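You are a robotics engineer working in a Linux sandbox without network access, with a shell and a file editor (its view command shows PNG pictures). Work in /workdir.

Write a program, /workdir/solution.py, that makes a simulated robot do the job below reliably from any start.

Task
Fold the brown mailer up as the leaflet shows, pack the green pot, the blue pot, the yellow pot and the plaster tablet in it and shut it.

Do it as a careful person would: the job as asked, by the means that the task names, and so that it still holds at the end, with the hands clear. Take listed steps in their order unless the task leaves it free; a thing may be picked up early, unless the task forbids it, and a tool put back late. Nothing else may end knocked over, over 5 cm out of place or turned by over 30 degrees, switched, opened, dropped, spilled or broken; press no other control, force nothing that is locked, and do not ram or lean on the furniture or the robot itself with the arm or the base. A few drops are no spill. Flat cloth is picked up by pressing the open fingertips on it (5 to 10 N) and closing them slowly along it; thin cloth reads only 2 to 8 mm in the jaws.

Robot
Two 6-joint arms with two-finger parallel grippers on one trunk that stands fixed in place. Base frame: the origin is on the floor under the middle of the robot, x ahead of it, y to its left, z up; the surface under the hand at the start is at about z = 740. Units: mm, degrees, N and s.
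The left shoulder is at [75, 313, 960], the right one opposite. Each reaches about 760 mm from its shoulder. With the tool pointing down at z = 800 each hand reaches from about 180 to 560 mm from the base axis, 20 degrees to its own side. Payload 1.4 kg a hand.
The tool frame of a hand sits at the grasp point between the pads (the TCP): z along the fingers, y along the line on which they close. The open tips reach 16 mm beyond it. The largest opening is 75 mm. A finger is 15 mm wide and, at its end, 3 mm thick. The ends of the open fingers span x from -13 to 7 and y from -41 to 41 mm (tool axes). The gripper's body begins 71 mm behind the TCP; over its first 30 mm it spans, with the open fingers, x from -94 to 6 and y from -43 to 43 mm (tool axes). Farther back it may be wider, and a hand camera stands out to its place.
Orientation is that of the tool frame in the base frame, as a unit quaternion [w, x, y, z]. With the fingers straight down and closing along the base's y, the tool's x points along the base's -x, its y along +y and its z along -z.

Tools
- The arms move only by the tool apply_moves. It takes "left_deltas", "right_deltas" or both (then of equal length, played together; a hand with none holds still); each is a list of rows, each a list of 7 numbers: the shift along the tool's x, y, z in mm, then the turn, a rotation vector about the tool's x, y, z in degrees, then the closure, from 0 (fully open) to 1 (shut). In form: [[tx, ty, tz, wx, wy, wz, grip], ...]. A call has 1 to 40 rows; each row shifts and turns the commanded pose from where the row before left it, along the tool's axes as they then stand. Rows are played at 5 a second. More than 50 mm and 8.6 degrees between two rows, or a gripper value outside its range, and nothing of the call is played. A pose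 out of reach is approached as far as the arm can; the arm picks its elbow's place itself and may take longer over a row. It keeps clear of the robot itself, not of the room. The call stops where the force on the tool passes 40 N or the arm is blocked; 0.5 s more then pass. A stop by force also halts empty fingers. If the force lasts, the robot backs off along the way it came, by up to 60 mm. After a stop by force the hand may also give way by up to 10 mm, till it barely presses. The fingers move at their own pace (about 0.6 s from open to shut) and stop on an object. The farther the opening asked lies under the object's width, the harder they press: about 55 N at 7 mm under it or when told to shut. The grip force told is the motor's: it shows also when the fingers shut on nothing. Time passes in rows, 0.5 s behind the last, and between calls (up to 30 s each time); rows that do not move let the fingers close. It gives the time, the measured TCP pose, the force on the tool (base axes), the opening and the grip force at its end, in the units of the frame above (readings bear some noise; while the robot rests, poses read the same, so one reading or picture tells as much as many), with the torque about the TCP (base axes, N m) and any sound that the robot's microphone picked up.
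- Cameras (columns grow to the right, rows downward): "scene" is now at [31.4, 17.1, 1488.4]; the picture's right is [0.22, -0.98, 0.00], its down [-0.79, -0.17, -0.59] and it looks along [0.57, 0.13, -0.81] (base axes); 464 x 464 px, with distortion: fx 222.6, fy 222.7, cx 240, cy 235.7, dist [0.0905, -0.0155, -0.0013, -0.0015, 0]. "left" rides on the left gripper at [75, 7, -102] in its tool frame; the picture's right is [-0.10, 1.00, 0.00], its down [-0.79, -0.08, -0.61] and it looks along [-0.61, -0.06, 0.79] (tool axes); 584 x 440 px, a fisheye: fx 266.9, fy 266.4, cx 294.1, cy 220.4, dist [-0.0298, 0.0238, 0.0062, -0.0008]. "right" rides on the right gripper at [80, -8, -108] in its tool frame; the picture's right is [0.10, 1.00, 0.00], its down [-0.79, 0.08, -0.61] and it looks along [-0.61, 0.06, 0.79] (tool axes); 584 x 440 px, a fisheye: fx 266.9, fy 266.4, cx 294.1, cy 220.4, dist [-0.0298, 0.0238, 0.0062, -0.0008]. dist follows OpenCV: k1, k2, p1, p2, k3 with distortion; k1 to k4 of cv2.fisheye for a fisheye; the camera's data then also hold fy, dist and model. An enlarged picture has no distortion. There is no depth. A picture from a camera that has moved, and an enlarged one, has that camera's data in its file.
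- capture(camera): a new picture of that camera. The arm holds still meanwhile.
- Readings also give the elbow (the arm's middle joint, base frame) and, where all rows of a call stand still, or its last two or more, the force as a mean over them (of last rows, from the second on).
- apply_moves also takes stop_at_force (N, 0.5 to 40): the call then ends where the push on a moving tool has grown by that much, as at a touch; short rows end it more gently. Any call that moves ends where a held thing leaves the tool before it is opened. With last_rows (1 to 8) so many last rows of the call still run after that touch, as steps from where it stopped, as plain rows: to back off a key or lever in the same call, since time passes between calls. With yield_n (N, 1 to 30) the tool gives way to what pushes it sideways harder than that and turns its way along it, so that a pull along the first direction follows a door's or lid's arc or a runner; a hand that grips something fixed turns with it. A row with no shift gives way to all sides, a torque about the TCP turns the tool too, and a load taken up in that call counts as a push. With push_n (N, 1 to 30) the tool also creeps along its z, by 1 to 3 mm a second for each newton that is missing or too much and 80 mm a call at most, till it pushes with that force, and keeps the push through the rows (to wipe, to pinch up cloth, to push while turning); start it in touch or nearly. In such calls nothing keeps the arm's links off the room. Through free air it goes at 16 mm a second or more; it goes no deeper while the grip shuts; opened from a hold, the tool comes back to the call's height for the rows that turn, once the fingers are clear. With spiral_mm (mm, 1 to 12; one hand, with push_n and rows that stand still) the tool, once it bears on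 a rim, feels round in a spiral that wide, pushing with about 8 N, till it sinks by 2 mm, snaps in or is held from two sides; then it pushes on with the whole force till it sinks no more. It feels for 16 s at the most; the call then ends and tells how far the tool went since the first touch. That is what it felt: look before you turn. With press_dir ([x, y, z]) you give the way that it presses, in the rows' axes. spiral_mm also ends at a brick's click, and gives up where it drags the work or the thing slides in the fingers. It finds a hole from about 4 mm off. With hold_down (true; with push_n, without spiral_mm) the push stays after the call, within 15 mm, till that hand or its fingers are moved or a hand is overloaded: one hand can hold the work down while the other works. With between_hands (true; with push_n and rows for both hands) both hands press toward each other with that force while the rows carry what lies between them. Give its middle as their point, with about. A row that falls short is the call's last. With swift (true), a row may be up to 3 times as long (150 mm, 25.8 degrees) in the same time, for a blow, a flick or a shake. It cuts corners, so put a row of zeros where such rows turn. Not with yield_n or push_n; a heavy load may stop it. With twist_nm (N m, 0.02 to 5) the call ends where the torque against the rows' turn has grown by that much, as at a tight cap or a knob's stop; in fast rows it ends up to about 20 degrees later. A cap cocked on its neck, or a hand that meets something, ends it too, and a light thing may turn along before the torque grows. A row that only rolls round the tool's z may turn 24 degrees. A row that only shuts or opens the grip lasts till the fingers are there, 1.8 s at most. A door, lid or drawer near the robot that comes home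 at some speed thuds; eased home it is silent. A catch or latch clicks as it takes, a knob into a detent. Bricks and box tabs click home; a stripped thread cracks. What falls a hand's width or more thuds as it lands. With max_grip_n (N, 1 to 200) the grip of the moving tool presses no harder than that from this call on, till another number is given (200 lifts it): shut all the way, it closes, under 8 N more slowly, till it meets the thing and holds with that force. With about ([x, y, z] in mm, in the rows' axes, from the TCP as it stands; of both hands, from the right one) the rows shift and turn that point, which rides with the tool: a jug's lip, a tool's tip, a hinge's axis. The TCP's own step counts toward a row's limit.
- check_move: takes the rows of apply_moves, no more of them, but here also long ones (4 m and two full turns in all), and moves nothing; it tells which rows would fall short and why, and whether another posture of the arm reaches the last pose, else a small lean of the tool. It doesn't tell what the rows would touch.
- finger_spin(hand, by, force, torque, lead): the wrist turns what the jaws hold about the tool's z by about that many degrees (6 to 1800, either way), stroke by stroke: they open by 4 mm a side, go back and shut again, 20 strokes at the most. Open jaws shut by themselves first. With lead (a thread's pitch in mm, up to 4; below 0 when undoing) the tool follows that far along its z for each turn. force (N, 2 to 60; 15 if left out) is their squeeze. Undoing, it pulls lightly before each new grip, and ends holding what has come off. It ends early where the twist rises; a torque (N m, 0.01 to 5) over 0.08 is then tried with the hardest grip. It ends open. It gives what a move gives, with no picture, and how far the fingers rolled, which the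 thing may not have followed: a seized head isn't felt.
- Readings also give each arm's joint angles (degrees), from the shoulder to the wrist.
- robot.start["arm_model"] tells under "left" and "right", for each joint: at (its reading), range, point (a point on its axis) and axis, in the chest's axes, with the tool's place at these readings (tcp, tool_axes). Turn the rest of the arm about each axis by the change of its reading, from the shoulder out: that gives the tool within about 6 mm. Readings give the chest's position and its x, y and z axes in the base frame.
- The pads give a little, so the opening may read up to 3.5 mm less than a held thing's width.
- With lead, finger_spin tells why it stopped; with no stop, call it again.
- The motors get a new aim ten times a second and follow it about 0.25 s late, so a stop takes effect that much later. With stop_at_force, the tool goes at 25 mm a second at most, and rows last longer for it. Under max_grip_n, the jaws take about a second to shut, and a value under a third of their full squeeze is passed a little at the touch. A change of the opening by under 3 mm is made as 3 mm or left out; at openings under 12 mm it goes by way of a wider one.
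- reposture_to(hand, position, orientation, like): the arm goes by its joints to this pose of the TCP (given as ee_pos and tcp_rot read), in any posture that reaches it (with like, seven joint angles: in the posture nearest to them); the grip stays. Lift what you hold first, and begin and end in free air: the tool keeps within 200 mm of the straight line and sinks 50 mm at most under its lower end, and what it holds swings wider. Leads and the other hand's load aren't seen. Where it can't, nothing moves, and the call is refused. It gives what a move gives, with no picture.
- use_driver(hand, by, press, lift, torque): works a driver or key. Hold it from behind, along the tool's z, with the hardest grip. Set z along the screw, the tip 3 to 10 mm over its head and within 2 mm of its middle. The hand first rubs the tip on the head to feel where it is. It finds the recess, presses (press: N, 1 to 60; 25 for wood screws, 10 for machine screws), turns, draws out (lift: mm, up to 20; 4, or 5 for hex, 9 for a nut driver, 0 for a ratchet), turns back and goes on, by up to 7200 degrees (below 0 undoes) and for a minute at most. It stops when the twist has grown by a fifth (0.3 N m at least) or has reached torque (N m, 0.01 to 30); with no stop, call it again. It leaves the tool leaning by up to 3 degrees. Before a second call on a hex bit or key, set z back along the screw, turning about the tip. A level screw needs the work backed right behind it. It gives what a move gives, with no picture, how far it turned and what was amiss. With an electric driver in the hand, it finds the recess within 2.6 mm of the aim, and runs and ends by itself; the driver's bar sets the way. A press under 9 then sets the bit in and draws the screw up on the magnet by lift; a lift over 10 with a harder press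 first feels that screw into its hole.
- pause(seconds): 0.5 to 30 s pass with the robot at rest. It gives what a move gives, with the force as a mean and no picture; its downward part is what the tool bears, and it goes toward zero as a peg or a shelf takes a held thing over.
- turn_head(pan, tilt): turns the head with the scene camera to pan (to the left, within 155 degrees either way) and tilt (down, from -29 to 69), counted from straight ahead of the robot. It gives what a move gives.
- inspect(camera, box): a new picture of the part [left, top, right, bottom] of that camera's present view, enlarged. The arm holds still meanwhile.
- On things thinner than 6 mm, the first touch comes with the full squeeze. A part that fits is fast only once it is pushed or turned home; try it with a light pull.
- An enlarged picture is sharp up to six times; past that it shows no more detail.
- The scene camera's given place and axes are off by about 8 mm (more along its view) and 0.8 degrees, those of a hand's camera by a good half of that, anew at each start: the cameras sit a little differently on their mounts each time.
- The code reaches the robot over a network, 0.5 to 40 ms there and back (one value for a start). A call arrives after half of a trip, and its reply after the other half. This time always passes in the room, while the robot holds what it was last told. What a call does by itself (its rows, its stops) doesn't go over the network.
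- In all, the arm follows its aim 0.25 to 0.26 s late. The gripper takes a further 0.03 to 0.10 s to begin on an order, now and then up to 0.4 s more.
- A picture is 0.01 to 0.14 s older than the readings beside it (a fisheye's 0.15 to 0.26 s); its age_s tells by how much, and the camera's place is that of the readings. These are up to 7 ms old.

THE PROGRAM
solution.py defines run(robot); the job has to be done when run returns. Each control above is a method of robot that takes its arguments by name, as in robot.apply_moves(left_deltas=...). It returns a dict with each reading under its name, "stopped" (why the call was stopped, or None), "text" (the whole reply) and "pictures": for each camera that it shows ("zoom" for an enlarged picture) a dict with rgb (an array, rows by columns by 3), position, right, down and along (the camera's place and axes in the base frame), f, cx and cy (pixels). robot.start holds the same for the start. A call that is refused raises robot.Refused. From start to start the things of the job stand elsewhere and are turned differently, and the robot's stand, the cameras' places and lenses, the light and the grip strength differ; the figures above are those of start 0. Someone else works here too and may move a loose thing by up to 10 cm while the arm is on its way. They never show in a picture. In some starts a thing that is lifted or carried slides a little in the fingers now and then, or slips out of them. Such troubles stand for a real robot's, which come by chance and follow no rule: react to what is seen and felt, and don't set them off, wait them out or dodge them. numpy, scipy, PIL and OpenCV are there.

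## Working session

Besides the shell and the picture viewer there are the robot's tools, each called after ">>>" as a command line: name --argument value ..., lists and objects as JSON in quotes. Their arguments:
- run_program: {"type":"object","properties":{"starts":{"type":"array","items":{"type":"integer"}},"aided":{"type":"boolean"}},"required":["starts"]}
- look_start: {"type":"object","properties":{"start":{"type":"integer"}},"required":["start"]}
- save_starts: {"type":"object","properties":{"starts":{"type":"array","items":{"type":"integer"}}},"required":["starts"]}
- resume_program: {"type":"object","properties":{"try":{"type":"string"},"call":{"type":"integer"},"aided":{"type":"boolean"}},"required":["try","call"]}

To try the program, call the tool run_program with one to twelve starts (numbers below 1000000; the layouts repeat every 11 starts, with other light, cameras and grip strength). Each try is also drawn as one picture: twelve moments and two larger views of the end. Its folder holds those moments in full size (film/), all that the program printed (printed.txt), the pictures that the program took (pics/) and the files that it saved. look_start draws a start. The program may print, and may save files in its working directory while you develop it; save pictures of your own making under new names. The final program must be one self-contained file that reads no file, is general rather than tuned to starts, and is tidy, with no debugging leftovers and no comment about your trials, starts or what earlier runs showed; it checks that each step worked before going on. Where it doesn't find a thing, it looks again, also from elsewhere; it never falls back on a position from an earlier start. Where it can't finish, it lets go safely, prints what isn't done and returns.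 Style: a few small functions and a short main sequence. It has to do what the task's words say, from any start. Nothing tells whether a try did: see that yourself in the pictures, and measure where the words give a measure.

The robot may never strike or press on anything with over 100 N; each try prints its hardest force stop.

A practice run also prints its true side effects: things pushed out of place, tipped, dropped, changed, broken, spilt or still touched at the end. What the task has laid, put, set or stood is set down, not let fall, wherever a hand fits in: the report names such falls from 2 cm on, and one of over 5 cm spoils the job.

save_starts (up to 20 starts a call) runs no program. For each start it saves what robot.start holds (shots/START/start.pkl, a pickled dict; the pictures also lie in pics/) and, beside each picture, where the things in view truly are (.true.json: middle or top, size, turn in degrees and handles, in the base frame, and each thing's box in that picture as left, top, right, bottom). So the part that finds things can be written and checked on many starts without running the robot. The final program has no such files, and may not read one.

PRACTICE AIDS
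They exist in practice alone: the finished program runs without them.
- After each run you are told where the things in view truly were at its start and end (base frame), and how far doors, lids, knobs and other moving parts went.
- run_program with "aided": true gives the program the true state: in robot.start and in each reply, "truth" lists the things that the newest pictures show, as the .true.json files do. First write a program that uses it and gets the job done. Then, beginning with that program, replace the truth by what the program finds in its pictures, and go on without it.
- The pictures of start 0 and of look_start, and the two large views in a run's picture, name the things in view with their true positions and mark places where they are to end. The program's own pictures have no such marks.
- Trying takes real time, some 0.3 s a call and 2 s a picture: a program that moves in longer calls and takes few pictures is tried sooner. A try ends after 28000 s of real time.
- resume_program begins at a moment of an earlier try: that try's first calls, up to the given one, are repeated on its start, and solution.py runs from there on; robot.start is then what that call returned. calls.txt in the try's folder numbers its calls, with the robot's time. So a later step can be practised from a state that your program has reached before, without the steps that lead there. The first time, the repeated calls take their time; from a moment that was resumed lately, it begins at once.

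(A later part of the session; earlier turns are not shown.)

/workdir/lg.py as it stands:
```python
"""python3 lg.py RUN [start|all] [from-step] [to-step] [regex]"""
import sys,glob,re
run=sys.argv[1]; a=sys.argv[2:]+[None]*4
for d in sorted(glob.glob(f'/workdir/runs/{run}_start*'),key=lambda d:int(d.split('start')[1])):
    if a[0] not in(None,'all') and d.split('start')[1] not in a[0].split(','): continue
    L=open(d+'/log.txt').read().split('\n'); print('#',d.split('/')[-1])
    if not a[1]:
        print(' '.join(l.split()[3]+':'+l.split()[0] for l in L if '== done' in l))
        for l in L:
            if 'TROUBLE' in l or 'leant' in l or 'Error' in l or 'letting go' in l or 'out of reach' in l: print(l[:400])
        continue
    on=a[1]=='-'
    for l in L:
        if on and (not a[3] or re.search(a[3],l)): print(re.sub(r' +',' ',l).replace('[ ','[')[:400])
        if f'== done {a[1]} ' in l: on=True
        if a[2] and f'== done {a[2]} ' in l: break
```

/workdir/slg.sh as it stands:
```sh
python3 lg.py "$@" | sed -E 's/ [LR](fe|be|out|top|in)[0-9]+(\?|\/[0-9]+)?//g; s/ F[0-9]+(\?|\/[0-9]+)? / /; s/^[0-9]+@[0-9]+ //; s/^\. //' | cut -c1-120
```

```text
truly, at the start (base frame, mm): brown mailer middle [400.0, -26.0, 741.0], turned -118.0 degrees; green pot middle [348.0, 265.0, 754.0], turned 46.0 degrees; brown mailer inside top [404.0, -28.0, 743.0], turned -118.0 degrees; blue pot middle [561.0, 302.0, 754.0], turned 134.0 degrees; yellow pot middle [297.0, -377.0, 754.0], turned 50.0 degrees; plaster tablet middle [426.0, -239.0, 750.0], turned -130.0 degrees; brown mailer left front ear middle [392.0, 115.0, 741.0], turned to -0.0 degrees (shut 90.0, open 0.0); brown mailer front wall middle [334.0, 8.0, 741.0], turned to 0.0 degrees (shut 90.0, open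 0.0); brown mailer left outer wall middle [461.0, 88.0, 741.0], turned to -0.0 degrees (shut 90.0, open 0.0); brown mailer right outer wall middle [340.0, -140.0, 741.0], turned to -0.0 degrees (shut 90.0, open 0.0); brown mailer left wall top middle [474.0, 113.0, 741.0], turned to 0.0 degrees (shut 90.0, open 0.0); brown mailer right front ear middle [279.0, -99.0, 741.0], turned to -0.0 degrees (shut 90.0, open 0.0); brown mailer right wall top middle [326.0, -166.0, 741.0], turned to 0.0 degrees (shut 90.0, open 0.0); brown mailer right inner wall middle [313.0, -191.0, 741.0], turned to 0.0 degrees (shut 90.0, open 0.0); brown mailer left inner wall middle [487.0, 138.0, 741.0], turned to 0.0 degrees (shut 90.0, open 0.0); brown mailer right back ear middle [408.0, -167.0, 741.0], turned to 0.0 degrees (shut 90.0, open 0.0)
truly, at the end (base frame, mm): brown mailer middle [402.0, -8.0, 741.0], turned -93.0 degrees; brown mailer inside top [406.0, -9.0, 743.0], turned -93.0 degrees; yellow pot middle [409.0, 5.0, 757.0], turned -155.0 degrees; plaster tablet middle [405.0, 40.0, 753.0], turned -5.0 degrees; tall blue weir middle [450.0, -450.0, 784.0], turned -90.0 degrees; low green weir middle [450.0, -410.0, 774.0], turned -90.0 degrees; middle yellow weir middle [450.0, -490.0, 779.0], turned -90.0 degrees; trap lid middle [338.0, -645.0, 753.0], turned -90.0 degrees; brown mailer right wall top middle [397.0, -109.0, 793.0], turned to 81.6 degrees (shut 90.0, open 0.0); brown mailer right front ear middle [368.0, -107.0, 766.0], turned to 89.4 degrees (shut 90.0, open 0.0); brown mailer right outer wall middle [396.0, -112.0, 767.0], turned to 89.5 degrees (shut 90.0, open 0.0); brown mailer right inner wall middle [397.0, -105.0, 769.0], turned to 97.5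 degrees (shut 90.0, open 0.0); brown mailer left wall top middle [407.0, 92.0, 793.0], turned to 79.9 degrees (shut 90.0, open 0.0); brown mailer right lid wing middle [398.0, -98.0, 772.0], turned to 96.9 degrees (shut 90.0, open 0.0); brown mailer left outer wall middle [407.0, 95.0, 767.0], turned to 89.5 degrees (shut 90.0, open 0.0); brown mailer left inner wall middle [407.0, 88.0, 769.0], turned to 99.1 degrees (shut 90.0, open 0.0)
truly, parts that move: brown mailer left front ear turns from 90 (shut) to 0 (open) degrees: -0 at the start, -0 to 172 on the way, 89.4 at the end; brown mailer front wall turns from 90 (shut) to 0 (open) degrees: 0 at the start, 0 to 90.6 on the way, 89 at the end; brown mailer left outer wall turns from 90 (shut) to 0 (open) degrees: -0 at the start, -1.6 to 90.8 on the way, 89.5 at the end; brown mailer right outer wall turns from 90 (shut) to 0 (open) degrees: -0 at the start, -0 to 90.8 on the way, 89.5 at the end; brown mailer left wall top turns from 90 (shut) to 0 (open) degrees: 0 at the start, 0 to 98.2 on the way, 79.9 at the end; brown mailer right front ear turns from 90 (shut) to 0 (open) degrees: -0 at the start, -0.1 to 172 on the way, 89.4 at the end; brown mailer right wall top turns from 90 (shut) to 0 (open) degrees: 0 at the start, 0 to 98.4 on the way, 81.6 at the end; brown mailer right inner wall turns from 90 (shut) to 0 (open) degrees: 0 at the start, 0 to 99.9 on the way, 97.5 at the end
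all done
last shut fails

start 73: the program ran to its end; ended at 782 s after 505 calls; force stops 0; side effects: none; picture: runs/093_start73/film.png
truly, at the start (base frame, mm): brown mailer middle [482.0, 59.0, 741.0], turned 135.0 degrees; green pot middle [510.0, 243.0, 754.0], turned 5.0 degrees; brown mailer inside top [479.0, 57.0, 743.0], turned 135.0 degrees; blue pot middle [625.0, 227.0, 754.0], turned -115.0 degrees; yellow pot middle [387.0, -287.0, 754.0], turned 50.0 degrees; plaster tablet middle [548.0, -275.0, 750.0], turned -179.0 degrees; tall blue weir middle [550.0, -500.0, 784.0], turned -90.0 degrees; low green weir middle [550.0, -460.0, 774.0], turned -90.0 degrees; middle yellow weir middle [550.0, -540.0, 779.0], turned -90.0 degrees; brown mailer right inner wall middle [349.0, 190.0, 741.0], turned to 0.0 degrees (shut 90.0, open 0.0); trap lid middle [438.0, -695.0, 753.0], turned -90.0 degrees; brown mailer right front ear middle [447.0, 196.0, 741.0], turned to -0.0 degrees (shut 90.0, open 0.0); brown mailer right wall top middle [369.0, 170.0, 741.0], turned to 0.0 degrees (shut 90.0, open 0.0); plate middle [730.0, 590.0, 831.0], turned 90.0 degrees; brown mailer right outer wall middle [390.0, 150.0, 741.0], turned to -0.0 degrees (shut 90.0, open 0.0)
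truly, at the end (base frame, mm): brown mailer middle [418.0, -42.0, 741.0], turned -93.0 degrees; brown mailer inside top [422.0, -42.0, 743.0], turned -93.0 degrees; blue pot middle [415.0, -64.0, 757.0], turned 167.0 degrees; yellow pot middle [420.0, -28.0, 757.0], turned 128.0 degrees; plaster tablet middle [424.0, 7.0, 753.0], turned 176.0 degrees; low green weir middle [550.0, -460.0, 774.0], turned -90.0 degrees; tall blue weir middle [550.0, -500.0, 784.0], turned -90.0 degrees; brown mailer right wall top middle [412.0, -142.0, 793.0], turned to 80.9 degrees (shut 90.0, open 0.0); brown mailer right front ear middle [384.0, -141.0, 766.0], turned to 89.4 degrees (shut 90.0, open 0.0); middle yellow weir middle [550.0, -540.0, 779.0], turned -90.0 degrees; brown mailer right outer wall middle [412.0, -145.0, 767.0], turned to 89.5 degrees (shut 90.0, open 0.0); brown mailer right inner wall middle [412.0, -138.0, 769.0], turned to 98.2 degrees (shut 90.0, open 0.0); brown mailer right lid wing middle [413.0, -133.0, 772.0], turned to 93.5 degrees (shut 90.0, open 0.0); trap lid middle [438.0, -695.0, 753.0], turned -90.0 degrees; brown mailer left wall top middle [423.0, 58.0, 793.0], turned to 80.0 degrees (shut 90.0, open 0.0); brown mailer left front ear middle [395.0, 59.0, 766.0], turned to 89.4 degrees (shut 90.0, open 0.0)
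truly, parts that move: brown mailer right inner wall turns from 90 (shut) to 0 (open) degrees: 0 at the start, 0 to 109.5 on the way, 98.2 at the end; brown mailer right front ear turns from 90 (shut) to 0 (open) degrees: -0 at the start, -0.6 to 172 on the way, 89.4 at the end; brown mailer right wall top turns from 90 (shut) to 0 (open) degrees: 0 at the start, 0 to 92.6 on the way, 80.9 at the end; brown mailer right outer wall turns from 90 (shut) to 0 (open) degrees: -0 at the start, -0 to 91.1 on the way, 89.5 at the end; brown mailer right back ear turns from 90 (shut) to 0 (open) degrees: 0 at the start, 0 to 172 on the way, 89.4 at the end; brown mailer right lid wing turns from 90 (shut) to 0 (open) degrees: 0 at the start, 0 to 164.4 on the way, 93.5 at the end; brown mailer tuck flap turns from 90 (shut) to 0 (open) degrees: -0 at the start, -1.4 to 131 on the way, 88.2 at the end; brown mailer left lid wing turns from 90 (shut) to 0 (open) degrees: 0 at the start, 0 to 164.1 on the way, 95.2 at the end
all done
last shut fails

start 74: the program ran to its end; ended at 773 s after 446 calls; force stops 0; side effects: none; picture: runs/093_start74/film.png
truly, at the start (base frame, mm): brown mailer middle [362.0, 94.0, 741.0], turned -127.0 degrees; green pot middle [274.0, 293.0, 754.0], turned 148.0 degrees; brown mailer inside top [365.0, 92.0, 743.0], turned -127.0 degrees; blue pot middle [394.0, 297.0, 754.0], turned 88.0 degrees; yellow pot middle [589.0, -264.0, 754.0], turned 10.0 degrees; plaster tablet middle [337.0, -213.0, 750.0], turned 156.0 degrees; brown mailer left front ear middle [375.0, 235.0, 741.0], turned to -0.0 degrees (shut 90.0, open 0.0); brown mailer front wall middle [302.0, 138.0, 741.0], turned to 0.0 degrees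 (shut 90.0, open 0.0); brown mailer right inner wall middle [251.0, -55.0, 741.0], turned to 0.0 degrees (shut 90.0, open 0.0); brown mailer right wall top middle [267.0, -33.0, 741.0], turned to 0.0 degrees (shut 90.0, open 0.0); brown mailer left outer wall middle [439.0, 198.0, 741.0], turned to -0.0 degrees (shut 90.0, open 0.0); brown mailer right outer wall middle [285.0, -9.0, 741.0], turned to -0.0 degrees (shut 90.0, open 0.0); brown mailer left wall top middle [456.0, 221.0, 741.0], turned to 0.0 degrees (shut 90.0, open 0.0); brown mailer right back ear middle [348.0, -47.0, 741.0], turned to 0.0 degrees (shut 90.0, open 0.0); brown mailer left inner wall middle [472.0, 243.0, 741.0], turned to 0.0 degrees (shut 90.0, open 0.0); brown mailer right front ear middle [231.0, 41.0, 741.0], turned to -0.0 degrees (shut 90.0, open 0.0)
truly, at the end (base frame, mm): brown mailer middle [400.0, 23.0, 741.0], turned -93.0 degrees; brown mailer inside top [404.0, 22.0, 743.0], turned -93.0 degrees; yellow pot middle [402.0, 34.0, 757.0], turned 91.0 degrees; plaster tablet middle [403.0, 69.0, 753.0], turned 175.0 degrees; tall blue weir middle [450.0, -400.0, 784.0], turned -90.0 degrees; middle yellow weir middle [450.0, -440.0, 779.0], turned -90.0 degrees; low green weir middle [450.0, -360.0, 774.0], turned -90.0 degrees; trap lid middle [338.0, -595.0, 753.0], turned -90.0 degrees; brown mailer left wall top middle [406.0, 123.0, 793.0], turned to 82.3 degrees (shut 90.0, open 0.0); brown mailer left front ear middle [377.0, 124.0, 766.0], turned to 89.4 degrees (shut 90.0, open 0.0); brown mailer left outer wall middle [406.0, 126.0, 767.0], turned to 89.5 degrees (shut 90.0, open 0.0); brown mailer left inner wall middle [405.0, 119.0, 769.0], turned to 96.9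 degrees (shut 90.0, open 0.0); brown mailer left lid wing middle [406.0, 112.0, 772.0], turned to 97.8 degrees (shut 90.0, open 0.0); trap tank middle [520.0, -609.0, 792.0], turned -90.0 degrees; brown mailer right wall top middle [395.0, -77.0, 793.0], turned to 81.5 degrees (shut 90.0, open 0.0); brown mailer right front ear middle [367.0, -76.0, 766.0], turned to 89.4 degrees (shut 90.0, open 0.0)
truly, parts that move: brown mailer left front ear turns from 90 (shut) to 0 (open) degrees: -0 at the start, -0 to 172 on the way, 89.4 at the end; brown mailer front wall turns from 90 (shut) to 0 (open) degrees: 0 at the start, 0 to 89.8 on the way, 89.1 at the end; brown mailer right inner wall turns from 90 (shut) to 0 (open) degrees: 0 at the start, 0 to 109.5 on the way, 97.6 at the end; brown mailer right wall top turns from 90 (shut) to 0 (open) degrees: 0 at the start, 0 to 95.5 on the way, 81.5 at the end; brown mailer left outer wall turns from 90 (shut) to 0 (open) degrees: -0 at the start, -1.6 to 90.8 on the way, 89.5 at the end; brown mailer right outer wall turns from 90 (shut) to 0 (open) degrees: -0 at the start, -0 to 91 on the way, 89.5 at the end; brown mailer left wall top turns from 90 (shut) to 0 (open) degrees: 0 at the start, 0 to 98.1 on the way, 82.3 at the end; brown mailer right back ear turns from 90 (shut) to 0 (open) degrees: 0 at the start, 0 to 170.3 on the way, 89.4 at the end
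all done
last shut fails

start 75: the program ran to its end; ended at 706 s after 415 calls; force stops 0; side effects: none; picture: runs/093_start75/film.png
truly, at the start (base frame, mm): brown mailer middle [374.0, 130.0, 741.0], turned -73.0 degrees; green pot middle [276.0, 379.0, 754.0], turned 16.0 degrees; brown mailer inside top [378.0, 131.0, 743.0], turned -73.0 degrees; blue pot middle [415.0, 406.0, 754.0], turned 127.0 degrees; yellow pot middle [312.0, -233.0, 754.0], turned 88.0 degrees; plaster tablet middle [337.0, -110.0, 750.0], turned -118.0 degrees; brown mailer left outer wall middle [337.0, 254.0, 741.0], turned to -0.0 degrees (shut 90.0, open 0.0); brown mailer left wall top middle [329.0, 281.0, 741.0], turned to 0.0 degrees (shut 90.0, open 0.0); brown mailer left back ear middle [409.0, 267.0, 741.0], turned to 0.0 degrees (shut 90.0, open 0.0); brown mailer left inner wall middle [321.0, 308.0, 741.0], turned to 0.0 degrees (shut 90.0, open 0.0); brown mailer left front ear middle [269.0, 225.0, 741.0], turned to -0.0 degrees (shut 90.0, open 0.0); brown mailer left lid wing middle [484.0, 278.0, 741.0], turned to 0.0 degrees (shut 90.0, open 0.0); brown mailer back wall middle [445.0, 152.0, 741.0], turned to -0.0 degrees (shut 90.0, open 0.0); brown mailer right front ear middle [339.0, -7.0, 741.0], turned to -0.0 degrees (shut 90.0, open 0.0); brown mailer front wall middle [303.0, 109.0, 741.0], turned to 0.0 degrees (shut 90.0, open 0.0); brown mailer lid middle [515.0, 172.0, 741.0], turned to -0.0 degrees (shut 90.0, open 0.0)
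truly, at the end (base frame, mm): brown mailer middle [408.0, 20.0, 741.0], turned -96.0 degrees; brown mailer inside top [412.0, 19.0, 743.0], turned -96.0 degrees; blue pot middle [406.0, -2.0, 757.0], turned 18.0 degrees; yellow pot middle [408.0, 35.0, 757.0], turned 112.0 degrees; plaster tablet middle [413.0, 69.0, 753.0], turned -7.0 degrees; middle yellow weir middle [450.0, -390.0, 779.0], turned -90.0 degrees; tall blue weir middle [450.0, -350.0, 784.0], turned -90.0 degrees; trap lid middle [338.0, -545.0, 753.0], turned -90.0 degrees; low green weir middle [452.0, -310.0, 774.0], turned -90.0 degrees; brown mailer left wall top middle [419.0, 119.0, 793.0], turned to 80.5 degrees (shut 90.0, open 0.0); trap tank middle [520.0, -558.0, 792.0], turned -90.0 degrees; brown mailer left outer wall middle [419.0, 122.0, 767.0], turned to 89.5 degrees (shut 90.0, open 0.0); brown mailer left inner wall middle [418.0, 115.0, 769.0], turned to 98.6 degrees (shut 90.0, open 0.0); brown mailer left lid wing middle [418.0, 107.0, 772.0], turned to 101.3 degrees (shut 90.0, open 0.0); brown mailer right wall top middle [396.0, -80.0, 793.0], turned to 82.5 degrees (shut 90.0, open 0.0); brown mailer right front ear middle [368.0, -77.0, 766.0], turned to 89.4 degrees (shut 90.0, open 0.0)
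truly, parts that move: brown mailer left outer wall turns from 90 (shut) to 0 (open) degrees: -0 at the start, -1.7 to 90.8 on the way, 89.5 at the end; brown mailer left wall top turns from 90 (shut) to 0 (open) degrees: 0 at the start, 0 to 97.7 on the way, 80.5 at the end; brown mailer left back ear turns from 90 (shut) to 0 (open) degrees: 0 at the start, -6.2 to 172 on the way, 89.4 at the end; brown mailer left inner wall turns from 90 (shut) to 0 (open) degrees: 0 at the start, 0 to 108.3 on the way, 98.6 at the end; brown mailer left front ear turns from 90 (shut) to 0 (open) degrees: -0 at the start, -0 to 172 on the way, 89.4 at the end; brown mailer left lid wing turns from 90 (shut) to 0 (open) degrees: 0 at the start, -0.5 to 169.7 on the way, 101.3 at the end; brown mailer back wall turns from 90 (shut) to 0 (open) degrees: -0 at the start, -0 to 140.4 on the way, 91.4 at the end; brown mailer right front ear turns from 90 (shut) to 0 (open) degrees: -0 at the start, -0.7 to 172 on the way, 89.4 at the end
all done
last shut fails

start 76: the program ran to its end; ended at 798 s after 504 calls; force stops 0; side effects: none; picture: runs/093_start76/film.png
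truly, at the start (base frame, mm): brown mailer middle [557.0, -10.0, 741.0], turned 61.0 degrees; green pot middle [452.0, 253.0, 754.0], turned 21.0 degrees; brown mailer inside top [553.0, -8.0, 743.0], turned 61.0 degrees; blue pot middle [337.0, 216.0, 754.0], turned 168.0 degrees; yellow pot middle [463.0, -281.0, 754.0], turned 83.0 degrees; plaster tablet middle [375.0, -225.0, 750.0], turned -108.0 degrees; brown mailer left lid wing middle [374.0, -35.0, 741.0], turned to 0.0 degrees (shut 90.0, open 0.0); brown mailer left back ear middle [434.0, -80.0, 741.0], turned to 0.0 degrees (shut 90.0, open 0.0); brown mailer left inner wall middle [466.0, -173.0, 741.0], turned to 0.0 degrees (shut 90.0, open 0.0); brown mailer left wall top middle [480.0, -148.0, 741.0], turned to 0.0 degrees (shut 90.0, open 0.0); brown mailer left outer wall middle [494.0, -123.0, 741.0], turned to -0.0 degrees (shut 90.0, open 0.0); brown mailer lid middle [428.0, 61.0, 741.0], turned to -0.0 degrees (shut 90.0, open 0.0); brown mailer tuck flap middle [367.0, 95.0, 741.0], turned to -0.0 degrees (shut 90.0, open 0.0); brown mailer back wall middle [492.0, 26.0, 741.0], turned to -0.0 degrees (shut 90.0, open 0.0); brown mailer left front ear middle [562.0, -152.0, 741.0], turned to -0.0 degrees (shut 90.0, open 0.0); plate middle [680.0, 590.0, 831.0], turned 90.0 degrees
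truly, at the end (base frame, mm): brown mailer middle [408.0, -31.0, 741.0], turned -93.0 degrees; brown mailer inside top [412.0, -31.0, 743.0], turned -93.0 degrees; blue pot middle [410.0, -57.0, 757.0], turned 100.0 degrees; yellow pot middle [405.0, -20.0, 757.0], turned 158.0 degrees; plaster tablet middle [413.0, 20.0, 753.0], turned -5.0 degrees; low green weir middle [500.0, -460.0, 774.0], turned -90.0 degrees; tall blue weir middle [500.0, -500.0, 784.0], turned -90.0 degrees; middle yellow weir middle [500.0, -540.0, 779.0], turned -90.0 degrees; brown mailer right wall top middle [402.0, -131.0, 793.0], turned to 81.6 degrees (shut 90.0, open 0.0); brown mailer right front ear middle [374.0, -129.0, 766.0], turned to 89.4 degrees (shut 90.0, open 0.0); brown mailer right outer wall middle [402.0, -134.0, 767.0], turned to 89.5 degrees (shut 90.0, open 0.0); brown mailer right inner wall middle [403.0, -127.0, 769.0], turned to 97.5 degrees (shut 90.0, open 0.0); brown mailer right lid wing middle [404.0, -121.0, 772.0], turned to 95.6 degrees (shut 90.0, open 0.0); trap lid middle [388.0, -695.0, 753.0], turned -90.0 degrees; brown mailer left wall top middle [414.0, 69.0, 793.0], turned to 79.9 degrees (shut 90.0, open 0.0); brown mailer left front ear middle [386.0, 71.0, 766.0], turned to 89.4 degrees (shut 90.0, open 0.0)
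truly, parts that move: brown mailer left lid wing turns from 90 (shut) to 0 (open) degrees: 0 at the start, 0 to 166 on the way, 99.2 at the end; brown mailer left back ear turns from 90 (shut) to 0 (open) degrees: 0 at the start, -5.8 to 172 on the way, 89.4 at the end; brown mailer left inner wall turns from 90 (shut) to 0 (open) degrees: 0 at the start, 0 to 109.2 on the way, 99.2 at the end; brown mailer left wall top turns from 90 (shut) to 0 (open) degrees: 0 at the start, 0 to 97.9 on the way, 79.9 at the end; brown mailer left outer wall turns from 90 (shut) to 0 (open) degrees: -0 at the start, -1.9 to 90.8 on the way, 89.5 at the end; brown mailer lid turns from 90 (shut) to 0 (open) degrees: -0 at the start, -1.5 to 91.4 on the way, 91.4 at the end; brown mailer tuck flap turns from 90 (shut) to 0 (open) degrees: -0 at the start, -0.9 to 128.6 on the way, 88.1 at the end; brown mailer back wall turns from 90 (shut) to 0 (open) degrees: -0 at the start, -0 to 140.4 on the way, 91.4 at the end
all done
last shut fails
```

```bash
cd /workdir
sh slg.sh 093 70 clear walls | cut -c1-125 | grep -v "^search\|^pick\|^withdraw" | head -120
```

```text
# 093_start70
look raise_walls - q0.98 [489 74 -117] err [-0.3 -0.1 0.1] 
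look lay_square - q0.98 [489 74 -117] err [-0.3 -0.1 0. ] 
slide 271 l [-1 -113 55] off [-2 1 -1] w0.0 F 3 
slide 271 r [106 204 55] off [-1 -2 2] w0.0 F 7 
slide 272 l [-1 -113 -3] off [-2 0 4] w0.0 F 5 
slide 272 r [106 204 -3] off [-1 -3 6] w0.0 F 10 
slide 274 l [-1 -85 -2] off [-2 -26 3] w0.0 F 12 
slide 274 r [89 191 0] off [9 6 4] w0.0 F 10 
look follows - q0.97 [489 74 -117] err [-0.3 -0.1 0.1] 
slide 274 l [-12 -83 3] off [0 -5 1] w0.0 F 2 
slide 274 r [80 199 0] off [2 3 6] w0.0 F 14 
look follows - q0.97 [492 71 -115] err [-0.5 0.1 0.5] 
slide 274 l [-19 -86 2] off [1 -2 3] w0.0 F 9 
slide 274 r [78 198 4] off [-2 2 4] w0.0 F 0 
look follows - q0.97 [493 71 -114] err [-1. -0.7 1.1] 
slide 274 l [-29 -83 2] off [3 -2 3] w0.0 F 8 
slide 274 r [71 204 5] off [-2 0 4] w0.0 F 5 
look follows - q0.96 [493 69 -114] err [-1.1 -0.3 0.4] 
slide 278 l [-30 -83 2] off [5 -3 3] w0.0 F 8 
slide 278 r [73 204 6] off [-2 1 4] w0.0 F 11 
slide 279 l [-26 -85 60] off [2 -1 -2] w0.0 F 3 
slide 279 r [71 206 65] off [1 -1 -5] w0.0 F 3 
look lay_square - q0.96 [493 68 -114] err [-0.1 -0.4 0.5] 
slide 271 l [-1 -113 55] off [-1 2 1] w0.0 F 3 
slide 271 r [106 204 55] off [-1 2 7] w0.0 F 3 
slide 272 l [-1 -113 -3] off [-1 0 5] w0.0 F 5 
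slide 272 r [106 204 -3] off [0 0 7] w0.0 F 5 
slide 274 l [-1 -86 -1] off [0 -25 3] w0.0 F 12 
slide 274 r [89 191 1] off [0 1 5] w0.0 F 2 
look follows - q0.98 [491 71 -114] err [-0.6 -0. 0.5] 
slide 274 l [-11 -83 5] off [1 -9 0] w0.0 F 3 
slide 274 r [85 197 3] off [0 3 4] w0.0 F 13 
look follows - q0.98 [495 66 -112] err [-0.4 0.1 0.7] 
slide 274 l [-13 -89 2] off [0 1 2] w0.0 F 3 
slide 274 r [83 193 4] off [0 3 3] w0.0 F 8 
look follows - q0.98 [501 57 -109] err [-0.2 -0.7 0.1] 
slide 274 l [-11 -98 0] off [4 -1 2] w0.0 F 6 
slide 274 r [78 184 5] off [-2 5 5] w0.0 F 5 
look follows - q0.98 [502 56 -109] err [-0.8 0.2 0.8] 
slide 278 l [-12 -101 -1] off [7 2 3] w0.0 F 6 
slide 278 r [82 181 6] off [-3 6 4] w0.0 F 16 
slide 279 l [-6 -100 58] off [3 0 -2] w0.0 F 4 
slide 279 r [79 186 65] off [0 -1 -4] w0.0 F 4 
look lay_square - q0.98 [502 55 -109] err [0.2 -0.3 0.8] 
lift_front 107 r [42 88 70] off [-2 -2 2] w0.0 F 4 
lift_front 108 r [42 88 3] off [1 -3 -3] w0.0 F 20 
get_under 81 l [42 -116 45] off [1 -1 -1] w63.6 F 3 
look get_under l q0.92 [501 55 -109] err [-1.4 -1.6 0.4] 
get_under 83 l [42 -111 -1] off [0 0 4] w63.6 F 7 
get_under 85 l [42 -100 3] off [0 2 1] w64.0 F 15 
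get_under 89 l [42 -95 31] off [8 48 35] w63.6 F 5 
get_under 93 l [42 -95 56] off [2 5 3] w63.6 F 5 
get_under 81 l [42 -116 45] off [1 1 0] w63.6 F 3 
look get_under l q0.95 [508 56 -111] err [-0.5 -1. -0. ] 
get_under 83 l [42 -111 -1] off [-2 4 4] w63.6 F 6 
get_under 85 l [42 -100 3] off [-2 1 1] w64.2 F 7 
get_under 89 l [42 -97 31] off [5 16 8] w64.0 F 4 B14
lift_front 111 r [42 88 3] off [-9 2 8] w0.0 F 1 B0
TROUBLE walls stopped in row 4 (right hand): the arm was blocked (hand on something outside); the comman
PRINT ('raising the front and back walls: stopped in row 4 (right hand): the arm was blocked (hand on something outside)
look measure_anew - q0.98 [524 66 -116] err [-0.9 -0. 0.7] 
look raise_walls - q0.98 [524 66 -116] err [-1. -0. 0.7] 
look lay_square - q0.98 [524 66 -116] err [-1. 0. 0.7] 
slide 271 l [161 65 55] off [0 -1 0] w0.0 F 10 
slide 271 r [161 -65 55] off [0 0 0] w0.0 F 3 
slide 272 l [161 65 -3] off [-1 0 7] w0.0 F 6 
slide 272 r [161 -65 -3] off [0 -2 4] w0.0 F 4 
slide 274 l [146 51 -3] off [10 13 8] w0.0 F 5 
slide 274 r [147 -50 -2] off [14 -11 3] w0.0 F 10 
look follows - q0.99 [524 66 -116] err [-0.8 0.2 0.8] 
slide 274 l [141 32 -3] off [9 13 8] w0.0 F 1 
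slide 274 r [157 -51 -2] off [1 -8 3] w0.0 F 11 
look follows - q0.99 [518 65 -113] err [-0.5 0.2 0.4] 
slide 274 l [138 24 -3] off [9 15 9] w0.0 F 3 
slide 274 r [162 -54 -2] off [-5 -5 4] w0.0 F 10 
look follows - q0.99 [511 68 -109] err [-0.2 -0. 0.2] 
slide 274 l [132 22 -1] off [7 14 8] w0.0 F 9 
slide 274 r [167 -58 -3] off [-11 -2 5] w0.0 F 8 
look follows - q0.99 [501 72 -105] err [-0.2 -0.6 0.3] 
slide 278 l [124 27 -2] off [4 13 7] w0.0 F 9 
slide 278 r [175 -58 -5] off [-19 1 7] w0.0 F 10 
slide 279 l [128 40 61] off [1 -1 -3] w0.0 F 3 
slide 279 r [157 -57 57] off [0 -1 -1] w0.0 F 3 
look lay_square - q0.99 [491 73 -101] err [-0.9 -0.4 0.4] 
lift_front 107 r [42 88 70] off [0 1 2] w0.0 F 11 
lift_front 108 r [42 88 3] off [-3 0 6] w0.0 F 4 
TROUBLE walls stopped in row 11 (right hand): the arm was blocked (hand on something outside); the comma
PRINT ('raising the front and back walls: stopped in row 11 (right hand): the arm was blocked (hand on something outside
look measure_anew - q0.98 [494 72 -101] err [-1.2 -0.1 0.8] 
look raise_walls - q0.98 [494 72 -101] err [-1.4 -0.1 0.8] 
look lay_square - q0.98 [494 72 -101] err [-1.4 -0.1 0.8] 
lift_front 107 r [42 88 70] off [-1 0 1] w0.0 F 3 
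lift_front 108 r [42 88 3] off [0 -3 -3] w0.0 F 22 
get_under 81 l [42 -116 45] off [1 -1 -2] w64.0 F 6 
look get_under l q0.97 [494 71 -101] err [-1.4 -0.7 0.5] 
get_under 83 l [42 -111 -1] off [-1 -2 3] w64.0 F 9 
get_under 85 l [42 -100 2] off [-2 1 1] w64.4 F 11 
get_under 89 l [42 -97 31] off [3 13 7] w64.2 F 6 B14
lift_front 111 r [42 88 3] off [-7 2 8] w0.0 F 4 B0
TROUBLE walls stopped in row 4 (right hand): the arm was blocked (hand on something outside); the comman
PRINT ('raising the front and back walls: stopped in row 4 (right hand): the arm was blocked (hand on something outside)
look measure_anew - q0.98 [505 81 -104] err [-0.5 -0.2 0.4] 
```

```bash
cd /workdir; sh slg.sh 093 71 clear walls | cut -c1-125 | grep -v "^search\|^pick\|^withdraw\|slide" | head -130
```

```text
# 093_start71
look raise_walls - q0.97 [447 -47 -93] err [-0.2 -0.1 0. ] 
look lay_square - q0.97 [447 -47 -93] err [-0.3 -0.1 0. ] 
look follows - q0.99 [447 -47 -93] err [-0.3 -0. 0.1] 
look follows - q0.98 [440 -35 -96] err [0.2 0.7 0.2] 
look follows - q0.98 [428 -20 -101] err [0.2 0.1 0.2] 
look follows - q0.98 [415 0 -107] err [-0.3 0.6 0.4] 
look lay_square - q0.98 [402 14 -110] err [-0.4 0.4 0.8] 
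lift_front 107 r [42 88 70] off [0 0 0] w0.0 F 1 
lift_front 108 r [42 88 3] off [1 -1 -2] w0.0 F 25 
get_under 81 l [42 -116 45] off [2 -2 -1] w64.1 F 3 
look get_under l q0.82 [401 11 -110] err [-0.7 -2.2 0.5] 
get_under 83 l [42 -111 -1] off [3 -4 -7] w64.1 F 3 
get_under 85 l [42 -100 -8] off [-1 1 -4] w64.7 F 11 
get_under 89 l [42 -97 20] off [-1 33 23] w64.1 F 3 B21
get_under 93 l [42 -97 45] off [3 4 1] w64.1 F 2 B3
get_under 81 l [42 -116 45] off [2 -2 -2] w64.1 F 4 
look get_under l q0.76 [409 13 -112] err [0.8 -3.3 0.1] 
get_under 83 l [42 -111 -1] off [0 -4 -7] w64.1 F 3 
get_under 85 l [42 -100 -8] off [-2 -1 -4] w64.7 F 12 B0
get_under 89 l [42 -99 21] off [-2 33 24] w64.1 F 4 B23
get_under 93 l [42 -100 46] off [2 1 2] w64.1 F 2 B4
get_under 81 l [42 -116 45] off [1 1 -2] w64.1 F 3 
look get_under l q0.77 [413 15 -114] err [1.1 -2.9 0.2] B1/4
get_under 83 l [42 -111 -1] off [0 -4 -7] w64.1 F 2 
get_under 85 l [42 -100 -8] off [-3 -2 -3] w64.7 F 13 B1
get_under 89 l [42 -100 20] off [-1 29 20] w64.1 F 4 B22
get_under 93 l [42 -100 45] off [2 2 1] w64.1 F 3 B5
get_under 81 l [42 -116 45] off [1 -1 -3] w64.1 F 2 
look get_under l q0.77 [413 16 -114] err [0.2 -2.3 0.8] B1/5
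get_under 83 l [42 -111 -1] off [1 -5 -7] w64.1 F 5 
get_under 85 l [42 -100 -8] off [-3 -3 -5] w64.7 F 12 B1
get_under 89 l [42 -101 21] off [2 32 23] w64.1 F 7 B23
get_under 93 l [42 -101 46] off [4 1 1] w64.1 F 1 B5
lift_front 116 r [220 88 120] off [2 -3 -1] w0.0 F 8 
lift_front 117 r [430 54 199] off [1 -2 1] w74.8 F 7 
TROUBLE walls the front edge did not come up
PRINT ('raising the front and back walls: the front edge did not come up',)
look measure_anew - q0.92 [414 19 -115] err [-0.1 0.2 0. ] F8?
look raise_walls - q0.93 [414 19 -115] err [-0.1 0.3 0.1] F7?
look lay_square - q0.94 [414 19 -115] err [-0. 0.3 0.1] F6?
look follows - q0.94 [418 21 -114] err [-4.5 -0.8 0.1] B7?
look follows - q0.97 [420 21 -113] err [-1. -0.4 -0.1] B6?
look follows - q0.97 [415 20 -109] err [0.2 -0.7 -0.1] B5?
look follows - q0.98 [408 20 -106] err [-0.9 0.5 0.5] B5?
look lay_square - q0.93 [408 18 -103] err [2.3 0.5 0.3] F8?
lift_front 107 r [42 88 70] off [-1 2 1] w0.0 F 7 
lift_front 108 r [42 88 3] off [-2 0 -1] w0.0 F 25 
get_under 81 l [42 -116 45] off [1 -2 -1] w63.8 F 2 
look get_under l q0.80 [406 15 -103] err [0.8 -2.6 0.4] B1/6
get_under 83 l [42 -111 -1] off [1 -2 -5] w63.8 F 2 
get_under 85 l [42 -100 -6] off [-1 -1 -6] w64.4 F 10 B-0
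get_under 89 l [42 -98 22] off [-6 29 22] w64.1 F 4 B22
get_under 93 l [42 -99 47] off [1 2 1] w63.8 F 4 B5
get_under 81 l [42 -116 45] off [4 0 -3] w63.8 F 3 
look get_under l q0.86 [406 18 -104] err [-1. -0.8 0.4] B2/5
get_under 83 l [42 -111 -1] off [1 -4 -7] w63.8 F 3 B2
get_under 85 l [42 -100 -8] off [-4 1 -6] w64.4 F 9 B-0
get_under 89 l [42 -97 21] off [-6 28 20] w64.1 F 4 B21
get_under 93 l [42 -97 46] off [2 3 2] w63.8 F 4 B4
get_under 81 l [42 -116 45] off [0 2 0] w63.8 F 3 
look get_under l q0.84 [409 18 -105] err [-0.5 -1.1 0. ] B2
get_under 83 l [42 -111 -1] off [0 -5 -6] w63.8 F 4 
get_under 85 l [42 -100 -7] off [-4 1 -6] w64.4 F 10 B0
get_under 89 l [42 -97 22] off [-4 26 17] w64.1 F 5 B21
get_under 93 l [42 -98 47] off [1 2 1] w63.8 F 4 B4
get_under 81 l [42 -116 45] off [0 -1 -1] w63.8 F 2 
look get_under l q0.86 [410 19 -106] err [-0.9 -2.3 0.2] B3
get_under 83 l [42 -111 -1] off [-1 -5 -7] w63.8 F 3 
get_under 85 l [42 -100 -8] off [-5 1 -5] w64.4 F 9 B0
get_under 89 l [42 -97 20] off [-3 27 21] w64.1 F 4 B21
get_under 93 l [42 -98 45] off [3 1 0] w63.8 F 4 B4
lift_front 116 r [220 88 120] off [0 -2 -3] w0.0 F 6 
lift_front 117 r [435 -8 199] off [0 0 -1] w75.1 F 4 
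TROUBLE walls the front edge did not come up
PRINT ('raising the front and back walls: the front edge did not come up',)
look measure_anew - q0.96 [413 23 -107] err [-0.6 0.5 0.2] B4?
look raise_walls - q0.96 [413 23 -107] err [-0.8 0.5 0.2] B5?
look lay_square - q0.96 [413 22 -107] err [-0.8 0.4 0.2] B5?
lift_front 107 r [42 88 70] off [-1 0 1] w0.0 F 7 
lift_front 108 r [42 88 3] off [2 -1 0] w0.0 F 23 
get_under 81 l [42 -116 45] off [1 -1 -1] w63.8 F 3 
look get_under l q0.89 [412 21 -107] err [-1.1 -1.5 -0.1] B5
get_under 83 l [42 -111 -1] off [1 -5 -7] w63.8 F 2 
get_under 85 l [42 -100 -8] off [-1 1 -6] w64.4 F 5 B2
get_under 89 l [42 -97 21] off [-2 26 20] w64.1 F 5 B23
get_under 93 l [42 -99 45] off [2 2 2] w63.8 F 4 B5
get_under 81 l [42 -116 45] off [1 0 2] w63.8 F 3 
look get_under l q0.89 [414 22 -108] err [-0.6 -1.3 0.3] B5
get_under 83 l [42 -111 -1] off [2 -5 -8] w63.8 F 6 
get_under 85 l [42 -100 -9] off [-2 1 -6] w64.4 F 5 B1
get_under 89 l [42 -97 20] off [-2 26 20] w64.1 F 4 B24
get_under 93 l [42 -98 44] off [3 1 1] w63.8 F 3 B6
get_under 81 l [42 -116 45] off [-2 -1 1] w63.8 F 3 
look get_under l q0.89 [415 22 -108] err [-0.7 -0.9 -0.1] B5
get_under 83 l [42 -111 -1] off [-1 -4 -7] w63.8 F 3 
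get_under 85 l [42 -100 -8] off [-3 0 -6] w64.4 F 10 B2
get_under 89 l [42 -97 20] off [0 24 17] w64.1 F 4 B23
get_under 93 l [42 -99 45] off [3 -1 1] w63.8 F 3 B6
get_under 81 l [42 -116 45] off [1 0 1] w63.8 F 4 
look get_under l q0.91 [415 23 -109] err [-0.3 -1.1 -0.3] B6
get_under 83 l [42 -111 -1] off [2 -4 -6] w63.8 F 3 
get_under 85 l [42 -100 -7] off [-2 0 -5] w64.4 F 10 B4
get_under 89 l [42 -97 22] off [-1 25 19] w64.1 F 4 B25
get_under 93 l [42 -99 47] off [1 3 3] w63.8 F 3 B6
lift_front 116 r [220 88 120] off [0 -3 -1] w0.0 F 4 
lift_front 117 r [440 -1 199] off [-2 -2 0] w74.8 F 4 
TROUBLE walls the front edge did not come up
PRINT ('raising the front and back walls: the front edge did not come up',)
look measure_anew - q0.95 [416 24 -109] err [-0.9 0.6 0.7] B7?
```

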